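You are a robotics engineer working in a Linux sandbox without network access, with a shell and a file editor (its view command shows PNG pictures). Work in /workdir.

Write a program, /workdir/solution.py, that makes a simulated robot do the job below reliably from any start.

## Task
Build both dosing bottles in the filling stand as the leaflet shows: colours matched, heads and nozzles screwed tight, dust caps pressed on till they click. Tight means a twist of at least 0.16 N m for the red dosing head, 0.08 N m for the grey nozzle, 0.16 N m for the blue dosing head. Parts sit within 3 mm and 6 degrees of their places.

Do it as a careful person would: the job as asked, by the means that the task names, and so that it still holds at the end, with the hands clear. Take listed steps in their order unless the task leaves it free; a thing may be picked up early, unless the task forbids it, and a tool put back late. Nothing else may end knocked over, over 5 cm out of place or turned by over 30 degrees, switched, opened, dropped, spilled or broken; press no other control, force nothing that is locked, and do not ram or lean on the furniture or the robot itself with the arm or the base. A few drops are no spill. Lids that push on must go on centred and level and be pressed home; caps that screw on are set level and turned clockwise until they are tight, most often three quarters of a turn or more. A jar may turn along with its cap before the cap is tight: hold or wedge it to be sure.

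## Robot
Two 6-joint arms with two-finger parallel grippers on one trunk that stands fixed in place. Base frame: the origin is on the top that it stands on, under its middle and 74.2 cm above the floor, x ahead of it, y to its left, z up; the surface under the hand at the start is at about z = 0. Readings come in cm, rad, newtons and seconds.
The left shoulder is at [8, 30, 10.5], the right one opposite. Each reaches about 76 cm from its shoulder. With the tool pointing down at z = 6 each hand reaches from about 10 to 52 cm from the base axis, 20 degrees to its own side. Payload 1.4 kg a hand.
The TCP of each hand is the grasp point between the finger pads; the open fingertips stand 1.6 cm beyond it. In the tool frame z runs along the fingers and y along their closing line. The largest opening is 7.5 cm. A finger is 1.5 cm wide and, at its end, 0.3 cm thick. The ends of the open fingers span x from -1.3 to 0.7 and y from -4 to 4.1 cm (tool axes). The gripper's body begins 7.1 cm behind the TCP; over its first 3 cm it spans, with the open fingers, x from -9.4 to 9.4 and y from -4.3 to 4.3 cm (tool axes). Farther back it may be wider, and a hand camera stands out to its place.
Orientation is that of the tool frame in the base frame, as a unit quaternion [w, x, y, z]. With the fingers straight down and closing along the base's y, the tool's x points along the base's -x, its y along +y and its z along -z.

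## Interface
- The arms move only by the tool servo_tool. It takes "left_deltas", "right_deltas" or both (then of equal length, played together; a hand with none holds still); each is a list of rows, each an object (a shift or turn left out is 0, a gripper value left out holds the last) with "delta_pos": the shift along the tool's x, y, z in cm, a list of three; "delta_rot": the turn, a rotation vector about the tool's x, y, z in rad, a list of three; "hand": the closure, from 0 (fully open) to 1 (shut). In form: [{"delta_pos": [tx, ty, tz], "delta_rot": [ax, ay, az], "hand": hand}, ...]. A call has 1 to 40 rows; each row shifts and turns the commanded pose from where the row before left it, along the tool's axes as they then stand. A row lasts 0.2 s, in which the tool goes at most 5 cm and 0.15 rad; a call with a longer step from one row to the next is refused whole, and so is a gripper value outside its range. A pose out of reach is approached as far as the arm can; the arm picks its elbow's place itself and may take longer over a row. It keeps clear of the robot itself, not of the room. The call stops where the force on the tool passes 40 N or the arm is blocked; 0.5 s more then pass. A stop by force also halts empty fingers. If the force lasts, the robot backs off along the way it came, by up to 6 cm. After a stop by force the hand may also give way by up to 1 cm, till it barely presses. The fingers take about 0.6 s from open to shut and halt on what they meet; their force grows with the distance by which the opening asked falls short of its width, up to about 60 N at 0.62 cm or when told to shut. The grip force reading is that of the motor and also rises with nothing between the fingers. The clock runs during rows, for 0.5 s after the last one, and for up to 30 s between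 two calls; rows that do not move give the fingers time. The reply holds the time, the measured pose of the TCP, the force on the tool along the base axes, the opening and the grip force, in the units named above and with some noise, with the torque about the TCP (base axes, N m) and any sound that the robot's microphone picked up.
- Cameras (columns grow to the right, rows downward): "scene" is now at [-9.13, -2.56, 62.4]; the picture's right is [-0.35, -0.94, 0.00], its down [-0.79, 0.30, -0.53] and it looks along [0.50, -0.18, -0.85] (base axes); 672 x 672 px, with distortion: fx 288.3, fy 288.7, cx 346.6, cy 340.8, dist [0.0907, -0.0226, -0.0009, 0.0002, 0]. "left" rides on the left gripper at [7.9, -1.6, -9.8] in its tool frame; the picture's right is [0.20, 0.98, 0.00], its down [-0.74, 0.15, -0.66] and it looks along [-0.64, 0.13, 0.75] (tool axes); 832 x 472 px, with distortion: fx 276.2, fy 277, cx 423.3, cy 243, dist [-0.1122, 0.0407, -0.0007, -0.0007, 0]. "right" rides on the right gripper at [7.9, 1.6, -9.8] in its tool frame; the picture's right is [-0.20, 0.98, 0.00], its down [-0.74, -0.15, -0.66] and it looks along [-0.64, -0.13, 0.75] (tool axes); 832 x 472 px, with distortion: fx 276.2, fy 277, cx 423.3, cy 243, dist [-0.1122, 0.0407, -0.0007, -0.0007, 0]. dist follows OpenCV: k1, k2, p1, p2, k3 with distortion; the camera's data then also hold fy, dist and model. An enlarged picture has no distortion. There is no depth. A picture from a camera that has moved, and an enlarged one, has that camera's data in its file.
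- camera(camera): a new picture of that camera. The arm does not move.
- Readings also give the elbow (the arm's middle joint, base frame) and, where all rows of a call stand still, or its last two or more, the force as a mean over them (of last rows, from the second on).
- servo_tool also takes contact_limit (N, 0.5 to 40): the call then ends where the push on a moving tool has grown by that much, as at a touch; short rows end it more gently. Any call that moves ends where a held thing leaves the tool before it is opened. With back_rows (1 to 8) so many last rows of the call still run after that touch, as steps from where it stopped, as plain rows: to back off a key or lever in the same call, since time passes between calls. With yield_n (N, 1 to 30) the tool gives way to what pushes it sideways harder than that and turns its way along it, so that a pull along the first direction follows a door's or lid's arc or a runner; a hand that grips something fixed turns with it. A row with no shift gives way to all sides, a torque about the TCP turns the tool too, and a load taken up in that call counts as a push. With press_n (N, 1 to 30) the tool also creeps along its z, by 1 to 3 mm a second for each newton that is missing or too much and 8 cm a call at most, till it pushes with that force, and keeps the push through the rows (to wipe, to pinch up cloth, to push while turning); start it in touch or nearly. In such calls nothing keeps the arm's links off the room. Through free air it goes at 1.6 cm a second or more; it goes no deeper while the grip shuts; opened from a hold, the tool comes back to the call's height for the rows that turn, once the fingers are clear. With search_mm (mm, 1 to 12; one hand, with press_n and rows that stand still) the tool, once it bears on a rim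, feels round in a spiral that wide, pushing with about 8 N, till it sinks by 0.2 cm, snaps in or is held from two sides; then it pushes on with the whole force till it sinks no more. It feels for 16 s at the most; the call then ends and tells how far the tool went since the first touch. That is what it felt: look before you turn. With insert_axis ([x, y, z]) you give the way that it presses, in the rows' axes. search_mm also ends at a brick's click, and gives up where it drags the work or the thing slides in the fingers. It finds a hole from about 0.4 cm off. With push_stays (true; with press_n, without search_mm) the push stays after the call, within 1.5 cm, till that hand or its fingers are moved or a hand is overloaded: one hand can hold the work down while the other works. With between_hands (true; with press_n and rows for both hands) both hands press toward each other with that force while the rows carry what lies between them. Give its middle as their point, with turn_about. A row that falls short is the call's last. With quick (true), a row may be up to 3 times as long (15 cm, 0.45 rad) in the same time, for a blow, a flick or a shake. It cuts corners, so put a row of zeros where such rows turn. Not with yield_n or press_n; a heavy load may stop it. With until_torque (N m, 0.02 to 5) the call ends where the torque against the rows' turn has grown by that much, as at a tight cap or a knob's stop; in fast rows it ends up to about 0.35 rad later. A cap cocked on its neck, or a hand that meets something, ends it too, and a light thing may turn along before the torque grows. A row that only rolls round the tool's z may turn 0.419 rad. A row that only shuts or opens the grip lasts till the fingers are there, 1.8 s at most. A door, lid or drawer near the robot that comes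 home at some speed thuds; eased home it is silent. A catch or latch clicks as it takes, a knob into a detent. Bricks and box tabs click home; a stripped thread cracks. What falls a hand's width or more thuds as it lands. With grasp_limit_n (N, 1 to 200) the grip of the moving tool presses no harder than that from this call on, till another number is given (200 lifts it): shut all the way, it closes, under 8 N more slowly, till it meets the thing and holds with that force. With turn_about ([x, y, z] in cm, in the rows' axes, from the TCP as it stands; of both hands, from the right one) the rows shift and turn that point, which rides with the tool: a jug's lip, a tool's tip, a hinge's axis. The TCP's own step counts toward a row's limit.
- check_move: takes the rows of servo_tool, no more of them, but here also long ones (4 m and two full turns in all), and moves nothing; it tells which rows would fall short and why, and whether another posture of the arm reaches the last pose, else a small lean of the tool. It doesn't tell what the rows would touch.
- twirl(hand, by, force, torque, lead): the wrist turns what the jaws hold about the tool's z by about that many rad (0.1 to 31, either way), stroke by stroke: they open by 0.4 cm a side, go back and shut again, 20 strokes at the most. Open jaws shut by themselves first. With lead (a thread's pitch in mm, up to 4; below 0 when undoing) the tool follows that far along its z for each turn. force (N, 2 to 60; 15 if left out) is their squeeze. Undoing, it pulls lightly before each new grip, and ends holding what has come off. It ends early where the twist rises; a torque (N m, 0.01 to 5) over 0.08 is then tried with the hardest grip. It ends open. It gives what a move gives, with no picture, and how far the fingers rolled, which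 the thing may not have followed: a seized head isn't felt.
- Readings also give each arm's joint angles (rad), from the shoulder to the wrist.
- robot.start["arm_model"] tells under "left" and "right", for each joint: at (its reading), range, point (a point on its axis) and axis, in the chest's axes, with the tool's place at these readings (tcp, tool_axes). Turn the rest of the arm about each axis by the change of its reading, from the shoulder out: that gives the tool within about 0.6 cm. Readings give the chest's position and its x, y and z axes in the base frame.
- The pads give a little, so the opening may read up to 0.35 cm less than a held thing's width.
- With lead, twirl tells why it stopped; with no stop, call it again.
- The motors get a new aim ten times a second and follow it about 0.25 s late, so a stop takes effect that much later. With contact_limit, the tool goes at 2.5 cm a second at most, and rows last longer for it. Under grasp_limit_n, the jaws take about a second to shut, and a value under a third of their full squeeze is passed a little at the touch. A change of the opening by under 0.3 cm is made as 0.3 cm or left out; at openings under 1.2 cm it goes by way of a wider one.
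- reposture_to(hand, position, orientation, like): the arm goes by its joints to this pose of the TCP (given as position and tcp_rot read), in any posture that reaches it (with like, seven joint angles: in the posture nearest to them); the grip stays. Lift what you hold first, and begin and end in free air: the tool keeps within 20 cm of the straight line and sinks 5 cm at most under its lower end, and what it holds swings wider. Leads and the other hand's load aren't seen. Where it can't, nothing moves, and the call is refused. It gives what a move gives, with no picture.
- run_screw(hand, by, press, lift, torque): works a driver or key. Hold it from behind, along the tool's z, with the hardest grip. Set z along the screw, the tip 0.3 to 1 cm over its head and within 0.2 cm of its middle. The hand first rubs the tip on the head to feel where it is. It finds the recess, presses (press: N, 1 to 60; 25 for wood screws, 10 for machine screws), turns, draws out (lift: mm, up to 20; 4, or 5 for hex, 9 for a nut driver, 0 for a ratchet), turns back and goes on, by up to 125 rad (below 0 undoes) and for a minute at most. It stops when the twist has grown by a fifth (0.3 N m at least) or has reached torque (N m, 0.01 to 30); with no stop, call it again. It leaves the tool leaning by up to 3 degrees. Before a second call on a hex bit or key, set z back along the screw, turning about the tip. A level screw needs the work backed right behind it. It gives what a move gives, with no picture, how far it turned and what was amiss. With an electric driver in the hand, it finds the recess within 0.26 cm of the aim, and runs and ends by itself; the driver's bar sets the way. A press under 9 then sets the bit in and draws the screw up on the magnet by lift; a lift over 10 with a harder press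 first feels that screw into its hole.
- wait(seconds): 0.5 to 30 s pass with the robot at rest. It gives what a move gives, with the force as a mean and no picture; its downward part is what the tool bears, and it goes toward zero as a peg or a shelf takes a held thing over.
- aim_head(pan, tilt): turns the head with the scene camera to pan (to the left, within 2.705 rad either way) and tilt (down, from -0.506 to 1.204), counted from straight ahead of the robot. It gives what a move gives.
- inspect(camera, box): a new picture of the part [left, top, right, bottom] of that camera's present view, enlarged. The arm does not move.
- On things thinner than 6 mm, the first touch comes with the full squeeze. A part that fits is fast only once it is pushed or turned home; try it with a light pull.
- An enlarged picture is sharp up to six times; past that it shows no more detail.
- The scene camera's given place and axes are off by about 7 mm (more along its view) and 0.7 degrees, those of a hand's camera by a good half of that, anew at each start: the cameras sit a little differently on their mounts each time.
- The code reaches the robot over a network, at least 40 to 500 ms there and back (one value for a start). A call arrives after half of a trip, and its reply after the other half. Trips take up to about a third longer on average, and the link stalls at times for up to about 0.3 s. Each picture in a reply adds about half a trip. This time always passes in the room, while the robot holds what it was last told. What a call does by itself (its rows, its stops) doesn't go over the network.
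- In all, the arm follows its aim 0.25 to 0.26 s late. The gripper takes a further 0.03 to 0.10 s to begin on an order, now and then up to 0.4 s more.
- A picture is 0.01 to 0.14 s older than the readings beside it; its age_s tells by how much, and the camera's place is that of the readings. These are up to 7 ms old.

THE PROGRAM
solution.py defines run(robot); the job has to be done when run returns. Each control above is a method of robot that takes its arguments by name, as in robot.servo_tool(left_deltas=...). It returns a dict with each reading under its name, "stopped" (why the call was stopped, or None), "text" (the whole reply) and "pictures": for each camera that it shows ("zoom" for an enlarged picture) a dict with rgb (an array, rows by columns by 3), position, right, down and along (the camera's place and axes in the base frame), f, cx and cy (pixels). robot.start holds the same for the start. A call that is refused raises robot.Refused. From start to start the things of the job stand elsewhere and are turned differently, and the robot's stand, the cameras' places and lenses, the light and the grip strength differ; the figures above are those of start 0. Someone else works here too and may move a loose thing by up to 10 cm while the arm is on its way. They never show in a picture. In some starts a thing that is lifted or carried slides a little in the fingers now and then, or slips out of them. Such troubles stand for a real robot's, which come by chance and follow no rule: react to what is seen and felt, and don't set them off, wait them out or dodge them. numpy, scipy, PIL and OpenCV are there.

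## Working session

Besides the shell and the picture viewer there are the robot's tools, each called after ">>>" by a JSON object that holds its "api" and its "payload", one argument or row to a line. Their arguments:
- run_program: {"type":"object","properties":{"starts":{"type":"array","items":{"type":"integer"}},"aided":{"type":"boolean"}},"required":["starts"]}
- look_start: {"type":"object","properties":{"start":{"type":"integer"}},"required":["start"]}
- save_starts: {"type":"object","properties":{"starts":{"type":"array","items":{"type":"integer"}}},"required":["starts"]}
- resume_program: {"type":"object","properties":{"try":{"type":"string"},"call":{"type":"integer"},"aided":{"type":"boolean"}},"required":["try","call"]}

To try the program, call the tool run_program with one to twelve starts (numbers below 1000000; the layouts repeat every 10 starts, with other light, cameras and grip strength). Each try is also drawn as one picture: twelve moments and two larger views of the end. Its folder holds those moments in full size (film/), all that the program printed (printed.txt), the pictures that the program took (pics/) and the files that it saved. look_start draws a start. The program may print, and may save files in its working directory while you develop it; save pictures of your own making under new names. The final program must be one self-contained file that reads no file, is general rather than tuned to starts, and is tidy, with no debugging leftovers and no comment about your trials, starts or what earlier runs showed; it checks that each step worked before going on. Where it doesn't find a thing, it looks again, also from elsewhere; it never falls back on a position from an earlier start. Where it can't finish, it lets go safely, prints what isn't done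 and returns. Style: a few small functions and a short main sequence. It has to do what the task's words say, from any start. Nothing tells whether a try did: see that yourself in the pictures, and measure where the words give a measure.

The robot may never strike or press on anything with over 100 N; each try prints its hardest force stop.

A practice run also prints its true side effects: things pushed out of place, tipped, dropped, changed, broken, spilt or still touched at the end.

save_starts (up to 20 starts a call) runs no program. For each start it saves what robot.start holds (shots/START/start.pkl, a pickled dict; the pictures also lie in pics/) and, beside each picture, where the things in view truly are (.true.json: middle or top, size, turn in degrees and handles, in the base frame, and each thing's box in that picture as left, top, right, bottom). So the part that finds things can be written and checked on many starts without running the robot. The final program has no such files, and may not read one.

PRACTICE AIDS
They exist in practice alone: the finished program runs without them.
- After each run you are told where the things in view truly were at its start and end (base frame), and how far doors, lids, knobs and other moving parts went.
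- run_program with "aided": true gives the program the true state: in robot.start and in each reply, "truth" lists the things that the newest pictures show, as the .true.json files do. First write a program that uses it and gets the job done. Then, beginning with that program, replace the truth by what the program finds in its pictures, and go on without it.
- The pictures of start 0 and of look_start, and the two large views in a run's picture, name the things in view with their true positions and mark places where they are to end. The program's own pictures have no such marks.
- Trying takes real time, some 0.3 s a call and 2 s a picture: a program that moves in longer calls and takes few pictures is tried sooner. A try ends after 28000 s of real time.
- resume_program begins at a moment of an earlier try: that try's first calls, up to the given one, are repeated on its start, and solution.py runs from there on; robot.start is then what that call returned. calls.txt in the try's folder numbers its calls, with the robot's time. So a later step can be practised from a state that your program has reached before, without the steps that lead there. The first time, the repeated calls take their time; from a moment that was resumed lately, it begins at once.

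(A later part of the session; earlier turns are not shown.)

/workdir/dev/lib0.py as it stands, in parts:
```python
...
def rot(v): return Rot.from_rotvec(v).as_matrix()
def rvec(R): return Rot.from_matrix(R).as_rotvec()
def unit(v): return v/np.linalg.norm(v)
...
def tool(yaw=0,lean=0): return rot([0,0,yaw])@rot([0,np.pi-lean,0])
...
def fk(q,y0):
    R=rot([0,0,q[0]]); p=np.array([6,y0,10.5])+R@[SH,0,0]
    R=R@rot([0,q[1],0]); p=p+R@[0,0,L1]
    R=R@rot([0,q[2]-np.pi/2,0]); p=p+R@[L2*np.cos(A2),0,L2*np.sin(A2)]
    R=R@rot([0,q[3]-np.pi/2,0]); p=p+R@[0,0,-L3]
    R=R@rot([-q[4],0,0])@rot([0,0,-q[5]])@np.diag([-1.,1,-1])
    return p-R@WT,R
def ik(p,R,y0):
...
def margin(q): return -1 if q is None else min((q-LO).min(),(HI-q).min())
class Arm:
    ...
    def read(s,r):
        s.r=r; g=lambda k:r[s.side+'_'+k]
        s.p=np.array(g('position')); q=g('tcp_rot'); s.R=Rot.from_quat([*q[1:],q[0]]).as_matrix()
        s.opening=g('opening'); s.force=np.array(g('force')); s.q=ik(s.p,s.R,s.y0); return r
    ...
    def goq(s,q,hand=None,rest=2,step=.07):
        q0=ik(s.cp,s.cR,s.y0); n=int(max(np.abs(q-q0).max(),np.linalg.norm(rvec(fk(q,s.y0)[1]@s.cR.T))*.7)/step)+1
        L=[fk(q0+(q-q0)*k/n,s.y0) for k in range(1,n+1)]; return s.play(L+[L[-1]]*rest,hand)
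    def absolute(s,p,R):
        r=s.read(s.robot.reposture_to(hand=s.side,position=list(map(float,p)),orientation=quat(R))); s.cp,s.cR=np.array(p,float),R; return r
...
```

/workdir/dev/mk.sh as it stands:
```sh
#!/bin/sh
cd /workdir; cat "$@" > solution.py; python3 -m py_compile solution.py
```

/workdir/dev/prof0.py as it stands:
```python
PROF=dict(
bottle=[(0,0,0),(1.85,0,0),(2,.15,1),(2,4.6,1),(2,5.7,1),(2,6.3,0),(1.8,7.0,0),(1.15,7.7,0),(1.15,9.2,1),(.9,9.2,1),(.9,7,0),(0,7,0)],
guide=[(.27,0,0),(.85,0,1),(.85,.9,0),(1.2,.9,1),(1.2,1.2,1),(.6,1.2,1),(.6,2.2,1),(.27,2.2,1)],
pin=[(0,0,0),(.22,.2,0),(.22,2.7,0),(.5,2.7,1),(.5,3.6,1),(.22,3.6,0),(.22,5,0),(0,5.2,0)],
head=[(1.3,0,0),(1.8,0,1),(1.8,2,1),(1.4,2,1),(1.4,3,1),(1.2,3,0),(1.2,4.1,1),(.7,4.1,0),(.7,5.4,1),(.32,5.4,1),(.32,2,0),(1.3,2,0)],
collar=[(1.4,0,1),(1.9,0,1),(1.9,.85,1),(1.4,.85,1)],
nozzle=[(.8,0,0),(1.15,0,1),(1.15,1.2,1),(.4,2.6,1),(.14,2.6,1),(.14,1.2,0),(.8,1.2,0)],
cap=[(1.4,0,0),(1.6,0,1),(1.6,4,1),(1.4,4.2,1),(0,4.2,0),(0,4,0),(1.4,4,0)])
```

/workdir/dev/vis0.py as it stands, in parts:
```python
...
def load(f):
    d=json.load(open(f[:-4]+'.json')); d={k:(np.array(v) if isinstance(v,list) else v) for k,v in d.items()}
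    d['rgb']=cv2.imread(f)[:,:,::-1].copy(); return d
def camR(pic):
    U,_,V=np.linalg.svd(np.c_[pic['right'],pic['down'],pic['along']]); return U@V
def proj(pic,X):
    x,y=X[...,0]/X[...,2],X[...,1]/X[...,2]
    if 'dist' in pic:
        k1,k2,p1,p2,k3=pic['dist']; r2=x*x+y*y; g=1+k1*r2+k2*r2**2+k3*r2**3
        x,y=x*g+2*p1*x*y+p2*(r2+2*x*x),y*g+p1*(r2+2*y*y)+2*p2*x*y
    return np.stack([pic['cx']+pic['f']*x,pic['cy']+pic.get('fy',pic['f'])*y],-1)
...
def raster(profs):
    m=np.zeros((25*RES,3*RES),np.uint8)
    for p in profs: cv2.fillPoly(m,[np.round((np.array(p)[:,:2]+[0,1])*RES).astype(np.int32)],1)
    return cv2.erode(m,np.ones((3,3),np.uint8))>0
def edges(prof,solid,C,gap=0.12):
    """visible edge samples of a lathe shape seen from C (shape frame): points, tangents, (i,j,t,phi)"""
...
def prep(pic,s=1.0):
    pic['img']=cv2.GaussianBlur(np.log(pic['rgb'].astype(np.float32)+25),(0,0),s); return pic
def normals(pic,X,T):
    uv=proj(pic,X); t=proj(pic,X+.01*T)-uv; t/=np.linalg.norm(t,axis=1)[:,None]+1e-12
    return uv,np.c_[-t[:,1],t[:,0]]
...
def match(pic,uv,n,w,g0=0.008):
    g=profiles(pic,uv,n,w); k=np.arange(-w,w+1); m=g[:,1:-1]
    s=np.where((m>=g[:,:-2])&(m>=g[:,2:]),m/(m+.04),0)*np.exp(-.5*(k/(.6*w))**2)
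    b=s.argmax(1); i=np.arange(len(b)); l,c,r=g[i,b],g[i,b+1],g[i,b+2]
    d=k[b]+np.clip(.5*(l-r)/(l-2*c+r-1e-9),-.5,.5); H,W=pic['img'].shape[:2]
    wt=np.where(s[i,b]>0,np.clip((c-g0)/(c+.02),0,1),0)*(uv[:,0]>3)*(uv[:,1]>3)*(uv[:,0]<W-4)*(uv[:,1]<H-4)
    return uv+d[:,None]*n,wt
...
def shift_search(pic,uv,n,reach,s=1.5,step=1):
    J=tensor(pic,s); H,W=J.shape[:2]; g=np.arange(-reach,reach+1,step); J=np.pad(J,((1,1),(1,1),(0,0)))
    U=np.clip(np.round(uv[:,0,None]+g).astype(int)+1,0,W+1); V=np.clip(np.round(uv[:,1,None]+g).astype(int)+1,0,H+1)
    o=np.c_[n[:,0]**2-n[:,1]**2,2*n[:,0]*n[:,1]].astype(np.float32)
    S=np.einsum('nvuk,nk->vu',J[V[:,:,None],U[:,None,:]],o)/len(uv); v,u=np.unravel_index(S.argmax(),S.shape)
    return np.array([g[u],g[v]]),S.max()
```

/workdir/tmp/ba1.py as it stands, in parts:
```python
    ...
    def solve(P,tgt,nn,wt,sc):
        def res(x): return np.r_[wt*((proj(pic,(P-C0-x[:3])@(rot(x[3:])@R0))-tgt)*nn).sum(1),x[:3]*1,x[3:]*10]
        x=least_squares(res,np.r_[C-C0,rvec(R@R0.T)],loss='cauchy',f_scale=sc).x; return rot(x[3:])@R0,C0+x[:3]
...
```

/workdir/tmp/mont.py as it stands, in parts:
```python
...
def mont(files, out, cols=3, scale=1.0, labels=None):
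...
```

View /workdir/tmp/a.png

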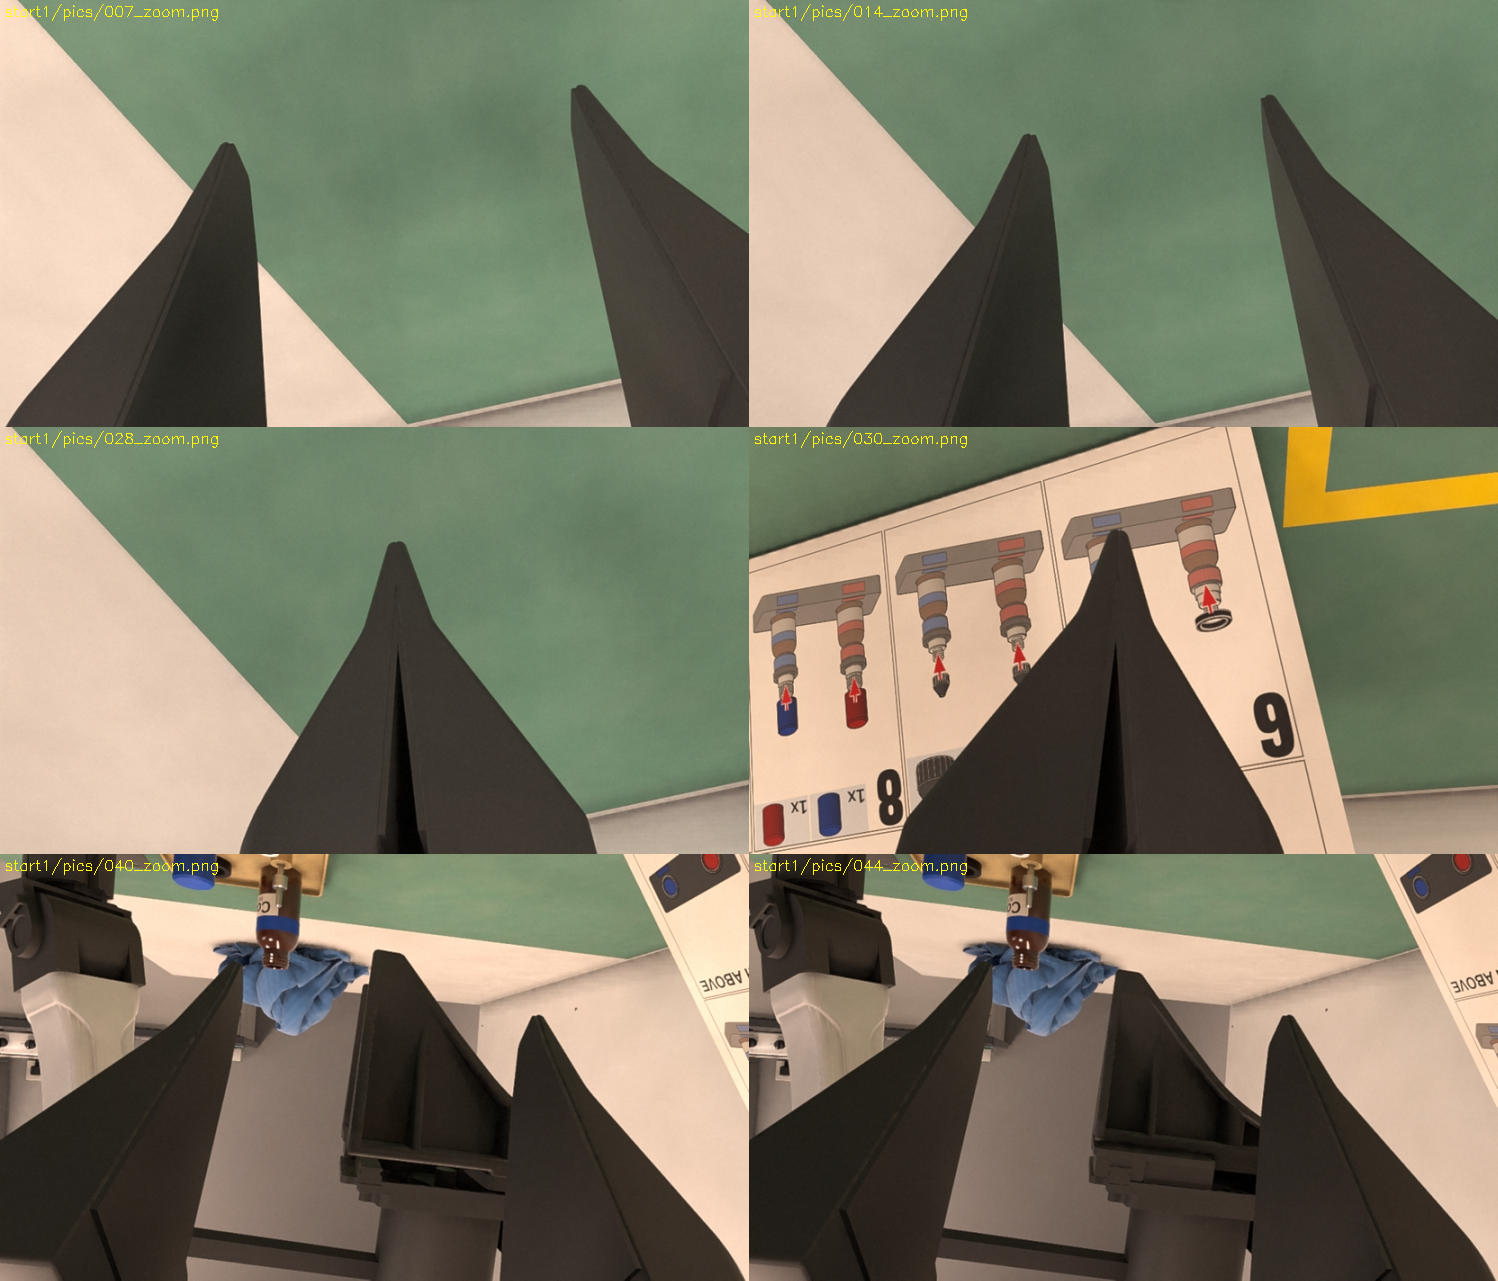

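```bash
cd /workdir; cat > tmp/t.py <<'EOF'
exec(open('dev/lib0.py').read()+open('dev/vis0.py').read())
from scipy.optimize import least_squares
for s in range(0,20,3):
    st=pickle.load(open(f'shots/{s}/start.pkl','rb'))
    for side in ('left','right'):
        q=st[side+'_tcp_rot']; R=Rot.from_quat([*q[1:],q[0]]).as_matrix(); p=np.array(st[side+'_position']); pic=st['pictures'][side]
        print(s,side,R.T@(pic['position']-p),rvec(R.T@camR(pic)),pic['f'],pic['cx'],pic['cy'],pic['dist'][:2],end=' | ')
    pic=st['pictures']['scene']; print(pic['f'],pic['rgb'].shape)
st=pickle.load(open(f'shots/1/start.pkl','rb')); side='right'
q=st[side+'_tcp_rot']; R=Rot.from_quat([*q[1:],q[0]]).as_matrix(); p=np.array(st[side+'_position']); pic=st['pictures'][side]
CT=R.T@(pic['position']-p); RT=R.T@camR(pic); z=load('runs/005_start1/pics/007_zoom.png')
obs={'tipo':[(7.51,1,584,86),(7.51,-1,222,145),(5,1,525,96),(5,-1,275,136),(0,1,405,116),(0,-1,389,117)],
'tipi':[(7.51,1,571,88),(7.51,-1,234,144),(5,1,512,98),(5,-1,286,135)],
'far':[(7.51,1,571,128),(7.51,-1,249,180),(5,-1,300,172)],
'mid':[(7.51,1,586,213),(7.51,-1,257,260)],
'kink':[(7.51,1,648,159),(7.51,-1,168,235),(5,1,577,170),(5,-1,224,228),(0,1,433,193),(0,-1,363,207)],
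'base':[(7.51,-1,8,421),(5,-1,88,412),(0,1,588,391),(0,-1,256,381)]}
for k,o in obs.items():
    def res(x): return np.r_[np.concatenate([proj(z,(np.array([x[0],x[3]+s*(w/2+x[1]),x[2]])-CT)@RT)-np.array([u,v])/.9 for w,s,u,v in o]),x[1]*(100 if k in('tipi','far','mid') else 0)]
    r=least_squares(res,[0,0,0,0]); print(k,r.x,np.abs(r.fun).max())
EOF
python3 tmp/t.py
```

```text
0 left [ 7.886 -1.598 -9.884] [-0.6   -0.489  1.308] 276.2 423.3 243.0 [-0.112  0.041] | 0 right [ 7.868  1.648 -9.781] [-0.515 -0.634  1.694] 276.2 423.3 243.0 [-0.112  0.041] | 288.3 (672, 672, 3)
3 left [ 7.902 -1.626 -9.885] [-0.599 -0.488  1.304] 276.2 423.3 243.0 [-0.112  0.041] | 3 right [ 7.874  1.636 -9.764] [-0.515 -0.632  1.69 ] 276.2 423.3 243.0 [-0.112  0.041] | 317.4 (672, 672, 3)
6 left [ 7.859 -1.653 -9.887] [-0.599 -0.489  1.304] 276.2 423.3 243.0 [-0.112  0.041] | 6 right [ 7.889  1.627 -9.772] [-0.516 -0.632  1.69 ] 276.2 423.3 243.0 [-0.112  0.041] | 281.1 (672, 672, 3)
9 left [ 7.819 -1.662 -9.885] [-0.599 -0.486  1.304] 276.2 423.3 243.0 [-0.112  0.041] | 9 right [ 7.824  1.636 -9.752] [-0.514 -0.631  1.689] 276.2 423.3 243.0 [-0.112  0.041] | 255.5 (672, 672, 3)
12 left [ 7.819 -1.632 -9.865] [-0.601 -0.486  1.303] 276.2 423.3 243.0 [-0.112  0.041] | 12 right [ 7.713  1.619 -9.614] [-0.515 -0.629  1.692] 276.2 423.3 243.0 [-0.112  0.041] | 292.0 (672, 672, 3)
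15 left [ 7.828 -1.582 -9.852] [-0.598 -0.486  1.305] 276.2 423.3 243.0 [-0.112  0.041] | 15 right [ 7.857  1.666 -9.782] [-0.513 -0.634  1.691] 276.2 423.3 243.0 [-0.112  0.041] | 291.7 (672, 672, 3)
18 left [ 7.875 -1.607 -9.833] [-0.6   -0.488  1.302] 276.2 423.3 243.0 [-0.112  0.041] | 18 right [ 7.887  1.651 -9.773] [-0.515 -0.632  1.689] 276.2 423.3 243.0 [-0.112  0.041] | 295.4 (672, 672, 3)
tipo [0.625 0.18  1.265 0.453] 2.56796750248607
tipi [0.424 0.002 1.556 0.415] 1.6369651916651833
far [-0.626 -0.     1.547  0.403] 0.8690763833917003
mid [-1.889  0.     0.107  0.386] 0.8499074879740078
kink [ 0.673  0.666 -1.453  0.395] 5.480821756319017
base [ 0.847  2.158 -5.28   0.626] 32.78151587870411
```

```bash
cd /workdir; cat shots/3/pics/000_*.true.json | python3 -c "
import sys,re
s=sys.stdin.read()
print(re.findall(r'\{\"name\": \"dosing bottle leaflet[^}]*\}',s)[:1])"
cat > dev/e3.py <<'EOF'
def run(robot):
    a=Arm(robot,'right'); rng=np.random.default_rng(1); log=[]
    a.absolute(np.array([26,-26,15.]),tool(0,0.1))
    n=0
    while n<48:
        az=-1.25+2.4*(n%24)/23 if n<24 else 1.15-2.4*(n%24)/23
        az+=rng.normal()*.08
        rad=rng.uniform(14,24 if abs(az)<.7 else 40); p=np.array([6+rad*np.cos(az),-30+rad*np.sin(az),rng.uniform(13,19) if abs(az)>.6 else rng.uniform(8,19)])
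        if p[0]>27 or p[0]<13: continue
        lean=rng.uniform(0,.45) if p[2]>12.5 else rng.uniform(0,.15); roll=rng.uniform(-1.3,1.3) if rng.random()<.6 else 0
        R=tool(az,lean)@rot([rng.normal()*.1,0,roll]); q=ik(p,R,-30)
        if margin(q)<.04: continue
        q0=ik(a.cp,a.cR,-30)
        if min(fk(q0+(q-q0)*t,-30)[0][2] for t in (.25,.5,.75))<min(12.5,p[2],a.cp[2])-.3: continue
        n+=1; r=a.goq(q,rest=4); pic=a.pic(); pic.pop('rgb')
        log.append(dict(q=a.q,qc=q,p=a.p,R=a.R,pic=pic,force=a.force,joints=r['right_joint angles']))
        print(n,q,a.q-q,a.R.T@(pic['position']-a.p))
    pickle.dump(log,open('e3.pkl','wb'))
EOF
dev/mk.sh dev/lib0.py dev/e3.py
```

```text
['{"name": "dosing bottle leaflet", "centre": [44.6, -28.7, 13.3], "size": [42.0, 19.3, 26.5], "yaw": -90.0, "tilt": 0, "foot_top_z": [0.0, 26.5], "box": [-2152, -885, 34, 249]}']
```

>>> {"api": "run_program", "payload": {
  "starts": [3,13]
}}

```text
start 3: the program ran to its end; ended at 166 s after 97 calls; force stops 0; side effects: none; picture: runs/006_start3/film.png
truly, at the start (base frame, cm): filling stand middle [21.6, -38.4, 1.4], turned -122.0 degrees; iron oxide bottle middle [21.0, -2.6, 5.0], turned -84.0 degrees; pin guide middle [15.6, -15.2, 1.5], turned -84.0 degrees; dosing pin middle [21.8, -8.6, 3.0], turned -84.0 degrees; hanger collar middle [14.5, -3.3, 0.8], turned -84.0 degrees; cobalt oxide bottle middle [19.0, -75.0, 5.0], turned -103.0 degrees; pin guide middle [15.2, -61.8, 1.5], turned -103.0 degrees; dosing pin middle [20.5, -69.2, 3.0], turned -103.0 degrees; hanger collar middle [12.6, -73.5, 0.8], turned -103.0 degrees; red dosing head middle [22.8, -20.6, 3.1], turned 96.0 degrees; grey nozzle middle [16.2, -21.2, 1.7],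 turned 96.0 degrees; red dust cap middle [15.0, -9.3, 2.5], turned 96.0 degrees; blue dosing head middle [23.0, -57.4, 3.1], turned 77.0 degrees; grey nozzle middle [16.5, -55.9, 1.7], turned 77.0 degrees; blue dust cap middle [13.9, -67.7, 2.5], turned 77.0 degrees; dosing bottle leaflet middle [44.6, -28.7, 13.3], turned -90.0 degrees
truly, at the end (base frame, cm): filling stand middle [21.6, -38.4, 1.4], turned -122.0 degrees; iron oxide bottle middle [21.0, -2.6, 5.0], turned -84.0 degrees; pin guide middle [15.6, -15.2, 1.5], turned -84.0 degrees; dosing pin middle [21.8, -8.6, 3.0], turned -84.0 degrees; hanger collar middle [14.5, -3.3, 0.8], turned -84.0 degrees; cobalt oxide bottle middle [19.0, -75.0, 5.0], turned -103.0 degrees; pin guide middle [15.2, -61.8, 1.5], turned -103.0 degrees; dosing pin middle [20.5, -69.2, 3.0], turned -103.0 degrees; hanger collar middle [12.6, -73.5, 0.8], turned -103.0 degrees; red dosing head middle [22.8, -20.6, 3.1], turned 96.0 degrees; grey nozzle middle [16.2, -21.2, 1.7], turned 96.0 degrees; red dust cap middle [15.0, -9.3, 2.5], turned 96.0 degrees; blue dosing head middle [23.0, -57.4, 3.1], turned 77.0 degrees; grey nozzle middle [16.5, -55.9, 1.7], turned 77.0 degrees; blue dust cap middle [13.9, -67.7, 2.5], turned 77.0 degrees; beige head tray middle [17.9, -65.5, 1.0], turned -103.0 degrees
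86  0.293  1.31   1.41  -0.003 -0.001] [-0.009 -0.015  0.028 -0.019 -0.013 -0.007] [ 7.871  1.645 -9.805]
28 [ 0.691  0.157  1.497  1.46  -0.117  0.334] [ 0.008  0.02  -0.004 -0.018  0.017 -0.012] [ 7.895  1.637 -9.758]
29 [ 0.575 -0.209  1.951  1.167 -0.059  0.446] [ 0.009  0.015 -0.008  0.009 -0.013 -0.012] [ 7.885  1.615 -9.781]
30 [ 0.578 -0.393  2.066  1.39  -0.077 -0.166] [ 0.003  0.011 -0.014 -0.015  0.008  0.015] [ 7.905  1.619 -9.792]
31 [ 0.574 -0.377  2.018  1.122  0.034  0.02 ] [ 0.005 -0.006  0.031  0.014 -0.013 -0.012] [ 7.866  1.599 -9.786]
32 [ 0.451 -0.308  2.215  1.143  0.033 -0.469] [ 0.008 -0.005 -0.012 -0.006 -0.006  0.012] [ 7.894  1.649 -9.781]
33 [ 0.319 -0.632  2.241  1.226  0.063 -0.176] [ 0.002 -0.002 -0.009 -0.02  -0.015 -0.02 ] [ 7.877  1.617 -9.775]
34 [ 0.195 -0.453  2.156  1.233  0.053  0.043] [ 0.005 -0.005  0.024 -0.015 -0.004 -0.019] [ 7.921  1.649 -9.782]
35 [-0.051 -0.335  2.105  1.323 -0.057 -0.048] [ 0.002 -0.011  0.029 -0.018  0.013  0.003] [ 7.923  1.647 -9.767]
36 [ 0.095 -0.316  2.069  1.376 -0.182 -0.157] [-0.009 -0.009  0.032 -0.022  0.016  0.007] [ 7.892  1.643 -9.765]
37 [-0.031 -0.17   1.843  1.456 -0.111 -1.041] [ 0.008 -0.011  0.026 -0.018 -0.013  0.013] [ 7.873  1.654 -9.759]
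38 [-0.072 -0.33   2.206  1.259  0.18   0.276] [ 0.007  0.017 -0.017  0.014 -0.014 -0.014] [ 7.898  1.619 -9.762]
39 [-0.392 -0.269  1.796  1.413 -0.082 -0.055] [ 0.007 -0.014  0.03  -0.019  0.016  0.01 ] [ 7.887  1.604 -9.798]
40 [-0.63  -0.315  1.999  1.338 -0.052  0.938] [ 0.013  0.013 -0.012  0.012 -0.006 -0.008] [ 7.852  1.632 -9.781]
41 [-0.671 -0.446  2.324  1.232 -0.011  0.991] [ 0.017  0.01  -0.013  0.012 -0.007 -0.002] [ 7.841  1.621 -9.787]
42 [-0.752 -0.051  1.674  1.473 -0.138 -0.087] [ 0.008 -0.016  0.027 -0.019  0.019  0.014] [ 7.909  1.63  -9.775]
43 [-0.768 -0.192  1.923  1.308 -0.12  -0.033] [ 0.009  0.014 -0.011  0.009  0.003 -0.009] [ 7.876  1.608 -9.77 ]
44 [-0.78  -0.216  1.796  1.437  0.008  0.006] [ 0.011  0.011  0.027 -0.018 -0.01  -0.011] [ 7.892  1.609 -9.79 ]
45 [-0.931 -0.303  1.931  1.351  0.096  0.069] [ 0.015  0.013 -0.01   0.009 -0.01  -0.008] [ 7.895  1.628 -9.787]
46 [-0.98   0.145  1.64   0.985  0.067  0.026] [ 0.01  -0.014  0.021  0.011  0.014  0.004] [ 7.872  1.636 -9.814]
47 [-1.123 -0.001  1.716  1.119  0.069 -0.304] [ 0.01   0.024 -0.017 -0.019  0.013  0.012] [ 7.873  1.583 -9.803]
48 [-1.241  0.103  1.628  0.991  0.123  0.047] [ 0.009 -0.02   0.026  0.011 -0.013 -0.012] [ 7.871  1.633 -9.753]

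start 13: the program ran to its end; ended at 178 s after 97 calls; force stops 0; side effects: none; picture: runs/006_start13/film.png
truly, at the start (base frame, cm): filling stand middle [21.6, -38.4, 1.4], turned -122.0 degrees; iron oxide bottle middle [21.0, -2.6, 5.0], turned -84.0 degrees; pin guide middle [15.6, -15.2, 1.5], turned -84.0 degrees; dosing pin middle [21.8, -8.6, 3.0], turned -84.0 degrees; hanger collar middle [14.5, -3.3, 0.8], turned -84.0 degrees; cobalt oxide bottle middle [19.0, -75.0, 5.0], turned -103.0 degrees; pin guide middle [15.2, -61.8, 1.5], turned -103.0 degrees; dosing pin middle [20.5, -69.2, 3.0], turned -103.0 degrees; hanger collar middle [12.6, -73.5, 0.8], turned -103.0 degrees; red dosing head middle [22.8, -20.6, 3.1], turned 96.0 degrees; grey nozzle middle [16.2, -21.2, 1.7], turned 96.0 degrees; red dust cap middle [15.0, -9.3, 2.5], turned 96.0 degrees; blue dosing head middle [23.0, -57.4, 3.1], turned 77.0 degrees; grey nozzle middle [16.5, -55.9, 1.7], turned 77.0 degrees; blue dust cap middle [13.9, -67.7, 2.5], turned 77.0 degrees; dosing bottle leaflet middle [44.6, -28.7, 13.3], turned -90.0 degrees
truly, at the end (base frame, cm): filling stand middle [21.6, -38.4, 1.4], turned -122.0 degrees; iron oxide bottle middle [21.0, -2.6, 5.0], turned -84.0 degrees; pin guide middle [15.6, -15.2, 1.5], turned -84.0 degrees; dosing pin middle [21.8, -8.6, 3.0], turned -84.0 degrees; hanger collar middle [14.5, -3.3, 0.8], turned -84.0 degrees; cobalt oxide bottle middle [19.0, -75.0, 5.0], turned -103.0 degrees; pin guide middle [15.2, -61.8, 1.5], turned -103.0 degrees; dosing pin middle [20.5, -69.2, 3.0], turned -103.0 degrees; hanger collar middle [12.6, -73.5, 0.8], turned -103.0 degrees; red dosing head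 middle [22.8, -20.6, 3.1], turned 96.0 degrees; grey nozzle middle [16.2, -21.2, 1.7], turned 96.0 degrees; red dust cap middle [15.0, -9.3, 2.5], turned 96.0 degrees; blue dosing head middle [23.0, -57.4, 3.1], turned 77.0 degrees; grey nozzle middle [16.5, -55.9, 1.7], turned 77.0 degrees; blue dust cap middle [13.9, -67.7, 2.5], turned 77.0 degrees; beige head tray middle [17.9, -65.5, 1.0], turned -103.0 degrees
86  0.293  1.31   1.41  -0.003 -0.001] [-0.008 -0.016  0.023 -0.017 -0.01  -0.009] [ 7.868  1.593 -9.788]
28 [ 0.691  0.157  1.497  1.46  -0.117  0.334] [ 0.003  0.025 -0.015 -0.011  0.015 -0.017] [ 7.877  1.641 -9.77 ]
29 [ 0.575 -0.209  1.951  1.167 -0.059  0.446] [ 0.014  0.007 -0.005  0.01  -0.007 -0.009] [ 7.823  1.605 -9.789]
30 [ 0.578 -0.393  2.066  1.39  -0.077 -0.166] [-0.001  0.01  -0.015 -0.015  0.008  0.011] [ 7.863  1.627 -9.775]
31 [ 0.574 -0.377  2.018  1.122  0.034  0.02 ] [ 0.004 -0.006  0.029  0.013 -0.011 -0.01 ] [ 7.861  1.623 -9.788]
32 [ 0.451 -0.308  2.215  1.143  0.033 -0.469] [ 0.005 -0.008 -0.013 -0.002 -0.003  0.006] [ 7.862  1.647 -9.761]
33 [ 0.319 -0.632  2.241  1.226  0.063 -0.176] [ 0.016  0.002 -0.012 -0.017 -0.009 -0.009] [ 7.879  1.616 -9.783]
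34 [ 0.195 -0.453  2.156  1.233  0.053  0.043] [ 0.012 -0.013  0.031 -0.015  0.004 -0.009] [ 7.863  1.652 -9.767]
35 [-0.051 -0.335  2.105  1.323 -0.057 -0.048] [-0.001 -0.008  0.025 -0.016  0.011  0.005] [ 7.85   1.619 -9.791]
36 [ 0.095 -0.316  2.069  1.376 -0.182 -0.157] [-0.011 -0.01   0.028 -0.016  0.018  0.013] [ 7.859  1.606 -9.797]
37 [-0.031 -0.17   1.843  1.456 -0.111 -1.041] [ 0.004 -0.011  0.024 -0.016 -0.012  0.005] [ 7.833  1.598 -9.797]
38 [-0.072 -0.33   2.206  1.259  0.18   0.276] [ 0.007  0.014 -0.014  0.01  -0.015 -0.01 ] [ 7.861  1.638 -9.777]
39 [-0.392 -0.269  1.796  1.413 -0.082 -0.055] [ 0.014 -0.014  0.028 -0.02   0.017  0.02 ] [ 7.86   1.647 -9.808]
40 [-0.63  -0.315  1.999  1.338 -0.052  0.938] [ 0.011  0.012 -0.014  0.014 -0.006 -0.007] [ 7.841  1.633 -9.79 ]
41 [-0.671 -0.446  2.324  1.232 -0.011  0.991] [ 0.002  0.013 -0.016  0.011 -0.007 -0.017] [ 7.853  1.65  -9.796]
42 [-0.752 -0.051  1.674  1.473 -0.138 -0.087] [ 0.011 -0.014  0.022 -0.014  0.02   0.012] [ 7.821  1.653 -9.814]
43 [-0.768 -0.192  1.923  1.308 -0.12  -0.033] [ 0.005  0.016 -0.014  0.015  0.004 -0.013] [ 7.856  1.63  -9.784]
44 [-0.78  -0.216  1.796  1.437  0.008  0.006] [ 0.009  0.005  0.033 -0.028 -0.012 -0.012] [ 7.867  1.656 -9.784]
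45 [-0.931 -0.303  1.931  1.351  0.096  0.069] [ 0.004  0.012 -0.012  0.014 -0.011 -0.01 ] [ 7.844  1.642 -9.756]
46 [-0.98   0.145  1.64   0.985  0.067  0.026] [ 0.006 -0.013  0.02   0.017  0.015  0.005] [ 7.861  1.632 -9.763]
47 [-1.123 -0.001  1.716  1.119  0.069 -0.304] [ 0.005  0.021 -0.015 -0.017  0.012  0.008] [ 7.845  1.623 -9.781]
48 [-1.241  0.103  1.628  0.991  0.123  0.047] [ 0.006 -0.016  0.022  0.016 -0.016 -0.018] [ 7.892  1.663 -9.772]
```

```bash
cd /workdir
cat > tmp/ba2.py <<'EOF'
exec(open('dev/lib0.py').read()+open('dev/vis0.py').read()+open('dev/prof0.py').read())
import sys; sys.path.insert(0,'tmp'); from mont import mont
out=pickle.load(open('tmp/ba1.pkl','rb')); ims=[]
f='runs/004_start3/pics/006_right.png'; 
for f,(R,C) in [(f,out[f])]+[('runs/004_start3/pics/090_zoom.png',(None,None))]:
    pic=load(f)
    if R is None:
        RT=rot([-.515,-.632,1.69]); CT=np.array([7.87,1.64,-9.77]); Rt=camR(pic)@RT.T; p=pic['position']-Rt@CT
        p=p+Rt@[0,-.3,0]; Rt=Rt@rot(np.radians([-.6,-2.3,2.7])); R,C=Rt@RT,p+Rt@CT
    g=np.stack(np.meshgrid(np.arange(-11,11,.025),np.arange(5,-5,-.025)),-1); P=np.dstack([g,np.full(g.shape[:2],2.8)])@rot([0,0,np.radians(-122)]).T+[21.6,-38.4,0]
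    uv=proj(pic,(P-C)@R).astype(np.float32); im=cv2.remap(pic['rgb'][:,:,::-1].copy(),uv[...,0],uv[...,1],cv2.INTER_LINEAR)
    im[::40,::4]=255; im[::4,::40]=255; ims.append(im)
mont(ims,'tmp/a.png',1,1)
EOF
python3 tmp/ba2.py
```

```text
(no output)
```

View /workdir/tmp/a.png

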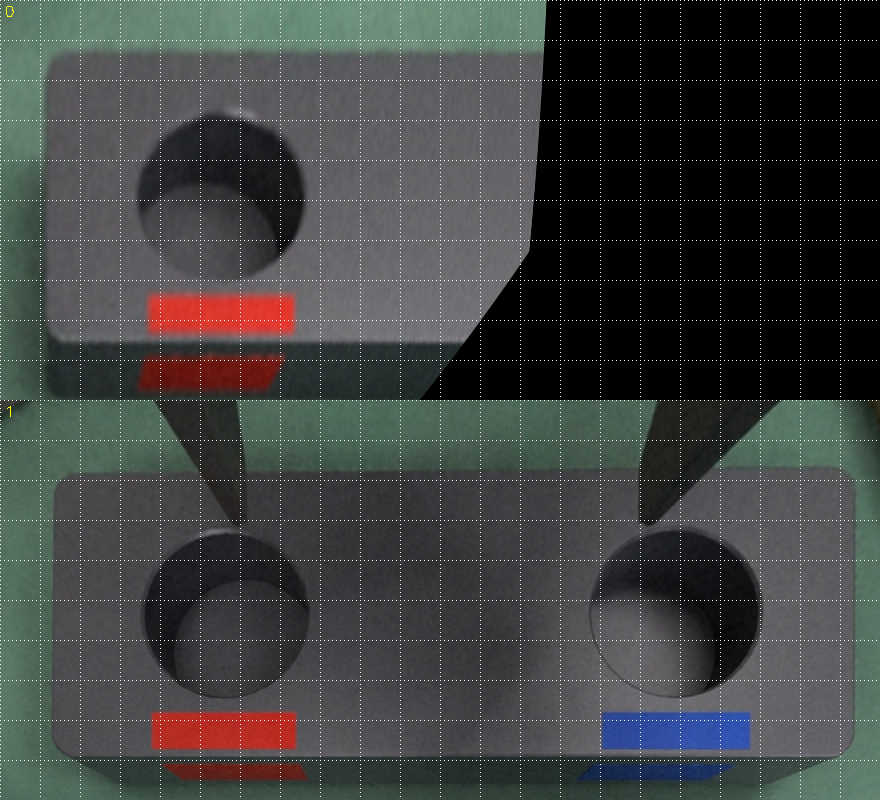

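```bash
cd /workdir; cat > dev/ba.py <<'EOF'
exec(open('dev/lib0.py').read()+open('dev/vis0.py').read())
import sys; sys.path.insert(0,'tmp'); from mont import mont
import scipy.sparse as sp, scipy.sparse.linalg as spl
CAMT={'right':(np.array([7.87,1.64,-9.77]),rot([-.515,-.632,1.69])),'left':(np.array([7.87,-1.62,-9.88]),rot([-.6,-.488,1.304]))}
FING=[[(.55,0,1.6),(.55,.22,1.6),(-.62,0,1.6),(-.62,.22,1.6),(.67,0,-1.45),(.67,.67,-1.45),(-3.2,0,-1.45),(-3.2,.5,-1.45)],
      [(.67,0,-1.45),(.67,.67,-1.45),(-3.2,0,-1.45),(-3.2,.5,-1.45),(.85,0,-5.3),(.85,2.3,-5.3),(-6,0,-5.3),(-6,1,-5.3)]]
def fmask(pic,side,w,off=(0,.4,0),grow=.3):
    CT,RT=CAMT[side]; m=np.zeros(pic['rgb'].shape[:2],np.uint8)
    for s in (1,-1):
        for h in FING:
            P=(np.array(h)+[0,w/2,0])*[1,s,1]+off; cv2.fillConvexPoly(m,cv2.convexHull(proj(pic,(P-CT)@RT).astype(np.int32)),1)
    if 'dist' in pic: m[330:]=1
    k=int(grow*pic['f']/13)*2+1; pic['mask']=cv2.dilate(m,np.ones((k,k),np.uint8))>0
def free(pic,uv):
    H,W=pic['rgb'].shape[:2]; ok=(uv[:,0]>4)&(uv[:,1]>4)&(uv[:,0]<W-5)&(uv[:,1]<H-5)
    if 'mask' in pic: ok&=~pic['mask'][np.clip(uv[:,1],0,H-1).astype(int),np.clip(uv[:,0],0,W-1).astype(int)]
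    return ok
def stand_pts(g):
    L,Wd,px,pr,fz,ml,m0,m1,z0,z1=g; P=[];T=[];K=[]
    def seg(a,b,n,k=0):
        a,b=np.array(a),np.array(b); P.append(a+(b-a)*np.linspace(.08,.92,n)[:,None]); T.append(np.tile(unit(b-a),(n,1))); K.append(np.full(n,k))
    for s in (1,-1):
        seg((-L,s*Wd,2.8),(L,s*Wd,2.8),80); seg((s*L,-Wd,2.8),(s*L,Wd,2.8),30)
        a=np.arange(80)*2*np.pi/80; c=np.c_[np.cos(a),np.sin(a),0*a]; t=np.c_[-np.sin(a),np.cos(a),0*a]
        for z,k in ((2.8,0),(fz,2)): P.append(c*pr+[s*px,0,z]); T.append(t); K.append(np.full(80,k))
        for y,z,k in ((m0,2.8,0),(m1,2.8,0),(-Wd,z0,1),(-Wd,z1,1)): seg((s*px-ml,y,z),(s*px+ml,y,z),24,k)
        for x in (s*px-ml,s*px+ml): seg((x,m0,2.8),(x,m1,2.8),8); seg((x,-Wd,z0),(x,-Wd,z1),8,1)
    return np.vstack(P),np.vstack(T),np.concatenate(K)
class Obj:
    def __init__(s,kind,x,y,z=.4,yaw=0,sig=.03): s.kind=kind; s.x=np.array([x,y,z,yaw],float); s.x0=s.x.copy(); s.sig=sig
def feats(o,G,SOL,C,gap):
    Ry=rot([0,0,o.x[3]]); Cl=(C-o.x[:3])@Ry
    if o.kind=='stand':
        P,T,K=stand_pts(G['stand']); Q=P+(Cl-P)*((2.8-P[:,2])/(Cl[2]-P[:,2]))[:,None]
        ok=(K==0)|((K==1)&(Cl[1]<-7))|((K==2)&(np.hypot(Q[:,0]-np.sign(P[:,0])*G['stand'][2],Q[:,1])<G['stand'][3]-.15))
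        return P[ok]@Ry.T+o.x[:3],T[ok]@Ry.T,np.flatnonzero(ok)
    P,T,S=edges(G[o.kind],SOL[o.kind],Cl,gap); return P+o.x[:3],T,S
def view(pic,cam,o,G,SOL,gap=.12):
    R,C=cam; X=(o.x[:3]+[0,0,2]-C)@R
    if X[2]<6 or np.hypot(X[0],X[1])/X[2]>1.5: return None
    P,T,S=feats(o,G,SOL,C,gap); X=(P-C)@R; ok=(X[:,2]>3)&(np.hypot(X[:,0],X[:,1])<1.6*X[:,2]); 
    if ok.sum()<20: return None
    uv,n=normals(pic,X[ok],T[ok]@R); fr=free(pic,uv); 
    if fr.sum()<(.5 if o.kind!='stand' else .15)*len(P): return None
    return P[ok][fr],S[ok][fr],uv[fr],n[fr]
def dproj(pic,X,n):
    return np.stack([((proj(pic,X+1e-3*e)-proj(pic,X))*n).sum(1)/1e-3 for e in np.eye(3)],1)
def camfit(pic,cam,L,sc,prior=(1,10),cam0=None):
    P,tgt,n,wt=[np.concatenate(a) for a in zip(*L)]; R,C=cam; R0,C0=cam0 or cam
    for it in range(6):
        X=(P-C)@R; r=((proj(pic,X)-tgt)*n).sum(1); a=dproj(pic,X,n)@R.T; J=np.c_[-a,np.cross(a,P-C)]; w=wt**2/(1+(r/sc)**2)
        pr=np.repeat(prior,3)**2.; d=-np.linalg.solve(J.T@(J*w[:,None])+np.diag(pr),J.T@(w*r)+pr*np.r_[C-C0,rvec(R@R0.T)]); C=C+d[:3]; R=rot(d[3:])@R
    return (R,C),(wt*(np.abs(r)<1)).sum()/len(r),np.linalg.inv(J.T@(J*w[:,None])+np.diag(pr))
def register(pic,cam,objs,G,SOL,reaches=(34,10)):
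    cam0=cam
    for reach in reaches:
        L=[]
        for o in objs:
            v=view(pic,cam,o,G,SOL)
            if v is None or o.kind=='pin': continue
            P,S,uv,n=v; k=max(1,len(uv)//200); sh,sc=shift_search(pic,uv[::k],n[::k],reach,2 if reach>20 else 1); L.append((P[::k],uv[::k]+sh,n[::k],np.full(len(uv[::k]),sc*2)))
        if not L: return cam,0,None
        cam,_,_=camfit(pic,cam,L,3,(10,150),cam0)
    for w in (7,5,4,3,2,2):
        L=[]
        for o in objs:
            v=view(pic,cam,o,G,SOL)
            if v is None or o.kind=='pin': continue
            P,S,uv,n=v; tgt,wt=match(pic,uv,n,w); L.append((P,tgt,n,wt))
        if not L: return cam,0,None
        cam,q,cov=camfit(pic,cam,L,w/4,(1,10),cam0)
    return cam,q,cov
def bundle(views,cams,objs,G,G0,w,sc,fixed={},gs=.15):
    SOL={k:raster([G[k]]) for k in G if k!='stand'}; off={}; N=6*len(cams)+4*len(objs)
    for k in G: off[k]=N; N+=len(G[k])*(1 if k=='stand' else 2)
    H=np.zeros((N,N)); b=np.zeros(N); tot=[]
    for pic,ci,ois in views:
        R,C=cams[ci]; zf=pic['f']/276
        for oi in ois:
            o=objs[oi]; v=view(pic,cams[ci],o,G,SOL,.06 if zf>2 else .15)
            if v is None: continue
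            P,S,uv,n=v; ww=int(round(w*(zf**.6))); tgt,wt=match(pic,uv,n,ww); r=((uv-tgt)*n).sum(1); X=(P-C)@R; a=dproj(pic,X,n)@R.T
            Jo=np.c_[a,np.cross(P-o.x[:3],a)[:,2]*(o.kind=='stand')]
            if o.kind=='stand':
                g=np.array(G['stand']); Ry=rot([0,0,o.x[3]]); p0=stand_pts(g)[0][S]; Jg=np.stack([(((stand_pts(g+e)[0][S]-p0)@Ry.T)*a).sum(1) for e in np.eye(len(g))],1)
            else:
                Jg=np.zeros((len(P),2*len(G[o.kind]))); i,j,t,ph=S[:,0].astype(int),S[:,1].astype(int),S[:,2],S[:,3]; ar=a[:,0]*np.cos(ph)+a[:,1]*np.sin(ph); k=np.arange(len(P))
                for idx,f in ((i,1-t),(j,t)): np.add.at(Jg,(k,2*idx),f*ar); np.add.at(Jg,(k,2*idx+1),f*a[:,2])
            J=np.c_[-a,np.cross(a,P-C),Jo,Jg]; idx=np.r_[6*ci+np.arange(6),6*len(cams)+4*oi+np.arange(4),off[o.kind]+np.arange(Jg.shape[1])]
            W=wt**2/(1+(r/(sc*zf**.5))**2); H[np.ix_(idx,idx)]+=J.T@(J*W[:,None]); b[idx]+=J.T@(W*r); tot.append(np.abs(r[wt>.2]))
    def prior(i,sig,e): H[i,i]+=10/sig**2; b[i]+=10*e/sig**2
    for i in range(len(cams)):
        for k in range(6): prior(6*i+k,3 if k<3 else .3,0)
    for i,o in enumerate(objs):
        for k,sg in enumerate((o.sig,o.sig,.02 if o.sig<.1 else o.sig,.005)): prior(6*len(cams)+4*i+k,sg,o.x[k]-o.x0[k])
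    for k in G:
        g,g0=(np.array(G[k]),np.array(G0[k])) if k=='stand' else (np.array(G[k])[:,:2].ravel(),np.array(G0[k])[:,:2].ravel())
        for i in range(len(g)): prior(off[k]+i,.001 if (k!='stand' and g0[i]==0) or i in fixed.get(k,()) else gs,g[i]-g0[i])
        if k!='stand':
            m=len(g)//2
            for i in range(m):
                for c in (0,1):
                    u,v=2*i+c,2*((i+1)%m)+c
                    if g0[u]==g0[v]:
                        K=1e7; e=g[u]-g[v]; u+=off[k]; v+=off[k]; H[u,u]+=K;H[v,v]+=K;H[u,v]-=K;H[v,u]-=K; b[u]+=K*e; b[v]-=K*e
    d=-np.linalg.solve(H,b)
    for i,(R,C) in enumerate(cams): cams[i]=(rot(d[6*i+3:6*i+6])@R,C+d[6*i:6*i+3])
    for i,o in enumerate(objs): o.x+=d[6*len(cams)+4*i:][:4]
    for k in G:
        if k=='stand': G[k]=np.array(G[k])+d[off[k]:][:len(G[k])]
        else: G[k]=np.array(G[k],float); G[k][:,:2]+=d[off[k]:][:2*len(G[k])].reshape(-1,2); G[k][np.array(G0[k])[:,0]==0,0]=0
    return np.median(np.concatenate(tot))
def layout3():
    return [Obj('stand',21.6,-38.4,0,np.radians(-122)),Obj('head',22.8,-20.6),Obj('nozzle',16.2,-21.2),Obj('guide',15.6,-15.2),Obj('cap',15,-9.3),Obj('collar',14.5,-3.3),Obj('bottle',21,-2.6),
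    Obj('head',23,-57.4),Obj('nozzle',16.5,-55.9),Obj('guide',15.2,-61.8),Obj('cap',13.9,-67.7),Obj('collar',12.6,-73.5),Obj('bottle',19,-75)]
def guess(pic,side,dp,dr):
    CT,RT=CAMT[side]; Rt=camR(pic)@RT.T; p=pic['position']-Rt@CT; p=p+Rt@dp; Rt=Rt@rot(np.radians(dr)); return Rt@RT,p+Rt@CT
EOF
cat > tmp/ba3.py <<'EOF'
exec(open('dev/ba.py').read()+open('dev/prof0.py').read())
G={k:np.array(v,float) for k,v in PROF.items()}; G['stand']=np.array([10,3.6,5.6,2.1,.7,1.8,-2.45,-3.35,.7,2.1]); SOL={k:raster([G[k]]) for k in PROF}
objs=layout3(); res={}
for run in ('004_start3','006_start3','006_start13'):
    for f in sorted(glob.glob(f'runs/{run}/pics/0*_right.png')+glob.glob(f'runs/{run}/pics/1*_right.png'))[1:]:
        pic=prep(load(f),.7); fmask(pic,'right',7.5,(0,0,0),.5); cam0=guess(pic,'right',[0,0,0],[0,0,0])
        cam,q,cov=register(pic,guess(pic,'right',[0,.3,0],[-.5,-2.2,2.6] if run[-2:]=='t3' else [0,0,0]),objs,G,SOL); res[f]=(cam,q,cov)
        CT,RT=CAMT['right']; R0,C0=cam0; R,C=cam
        if run!='004_start3' and int(f[-13:-10])%4==0: print(f[5:],'%.2f'%q,np.degrees(RT@rvec(R0.T@R)),RT@R0.T@((C-R@RT.T@CT)-(C0-R0@RT.T@CT)))
pickle.dump(res,open('tmp/ba3.pkl','wb'))
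EOF
time python3 tmp/ba3.py
```

```text
006_start3/pics/004_right.png 0.58 [-1.91  -2.023  2.466] [-0.695 -0.758  0.098]
006_start3/pics/020_right.png 0.58 [-1.673  0.126  2.358] [-0.949  0.303 -0.478]
006_start3/pics/032_right.png 0.56 [-1.26  -2.654  2.88 ] [-0.058  0.037  0.054]
006_start3/pics/044_right.png 0.52 [-1.157 -1.485  3.032] [-0.079  0.553 -0.166]
006_start3/pics/052_right.png 0.58 [-0.727 -2.27   2.802] [-0.107  0.917 -0.004]
006_start3/pics/060_right.png 0.61 [ 1.831 -1.074  2.621] [-0.912  0.336  0.054]
006_start3/pics/068_right.png 0.51 [ 0.247 -2.07   2.365] [-0.287  1.227  0.059]
006_start3/pics/080_right.png 0.53 [-0.164 -1.651  2.364] [-0.083  0.859 -0.476]
006_start3/pics/092_right.png 0.56 [-0.465 -3.056  2.325] [-0.105  0.128 -0.002]
006_start3/pics/104_right.png 0.73 [-1.734  0.859  2.257] [-0.722  0.278 -0.357]
006_start3/pics/120_right.png 0.58 [-2.442 -1.435  2.528] [-0.943 -0.497  0.282]
006_start13/pics/004_right.png 0.53 [-1.795 -1.478  2.046] [-0.408 -0.383 -0.215]
006_start13/pics/020_right.png 0.51 [-1.73   0.482  1.918] [-0.693  0.67  -0.739]
006_start13/pics/040_right.png 0.45 [ 0.982 -1.698  2.171] [-0.01   0.856 -0.414]
006_start13/pics/048_right.png 0.50 [-1.031 -2.005  2.078] [ 0.326  0.9   -0.296]
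006_start13/pics/064_right.png 0.51 [-1.687 -0.     1.816] [ 0.714  1.239 -0.413]
006_start13/pics/076_right.png 0.47 [-0.951 -2.043  1.313] [ 0.617  1.078 -0.434]
006_start13/pics/088_right.png 0.53 [-1.032 -2.037  2.026] [ 0.175  0.751 -0.451]
006_start13/pics/100_right.png 0.54 [-1.38  -1.964  1.879] [ 0.009  0.128 -0.664]
006_start13/pics/112_right.png 0.58 [-1.42  -0.285  1.705] [-0.71   0.077 -0.409]
real	0m26.433s
user	0m26.294s
sys	0m0.268s
```

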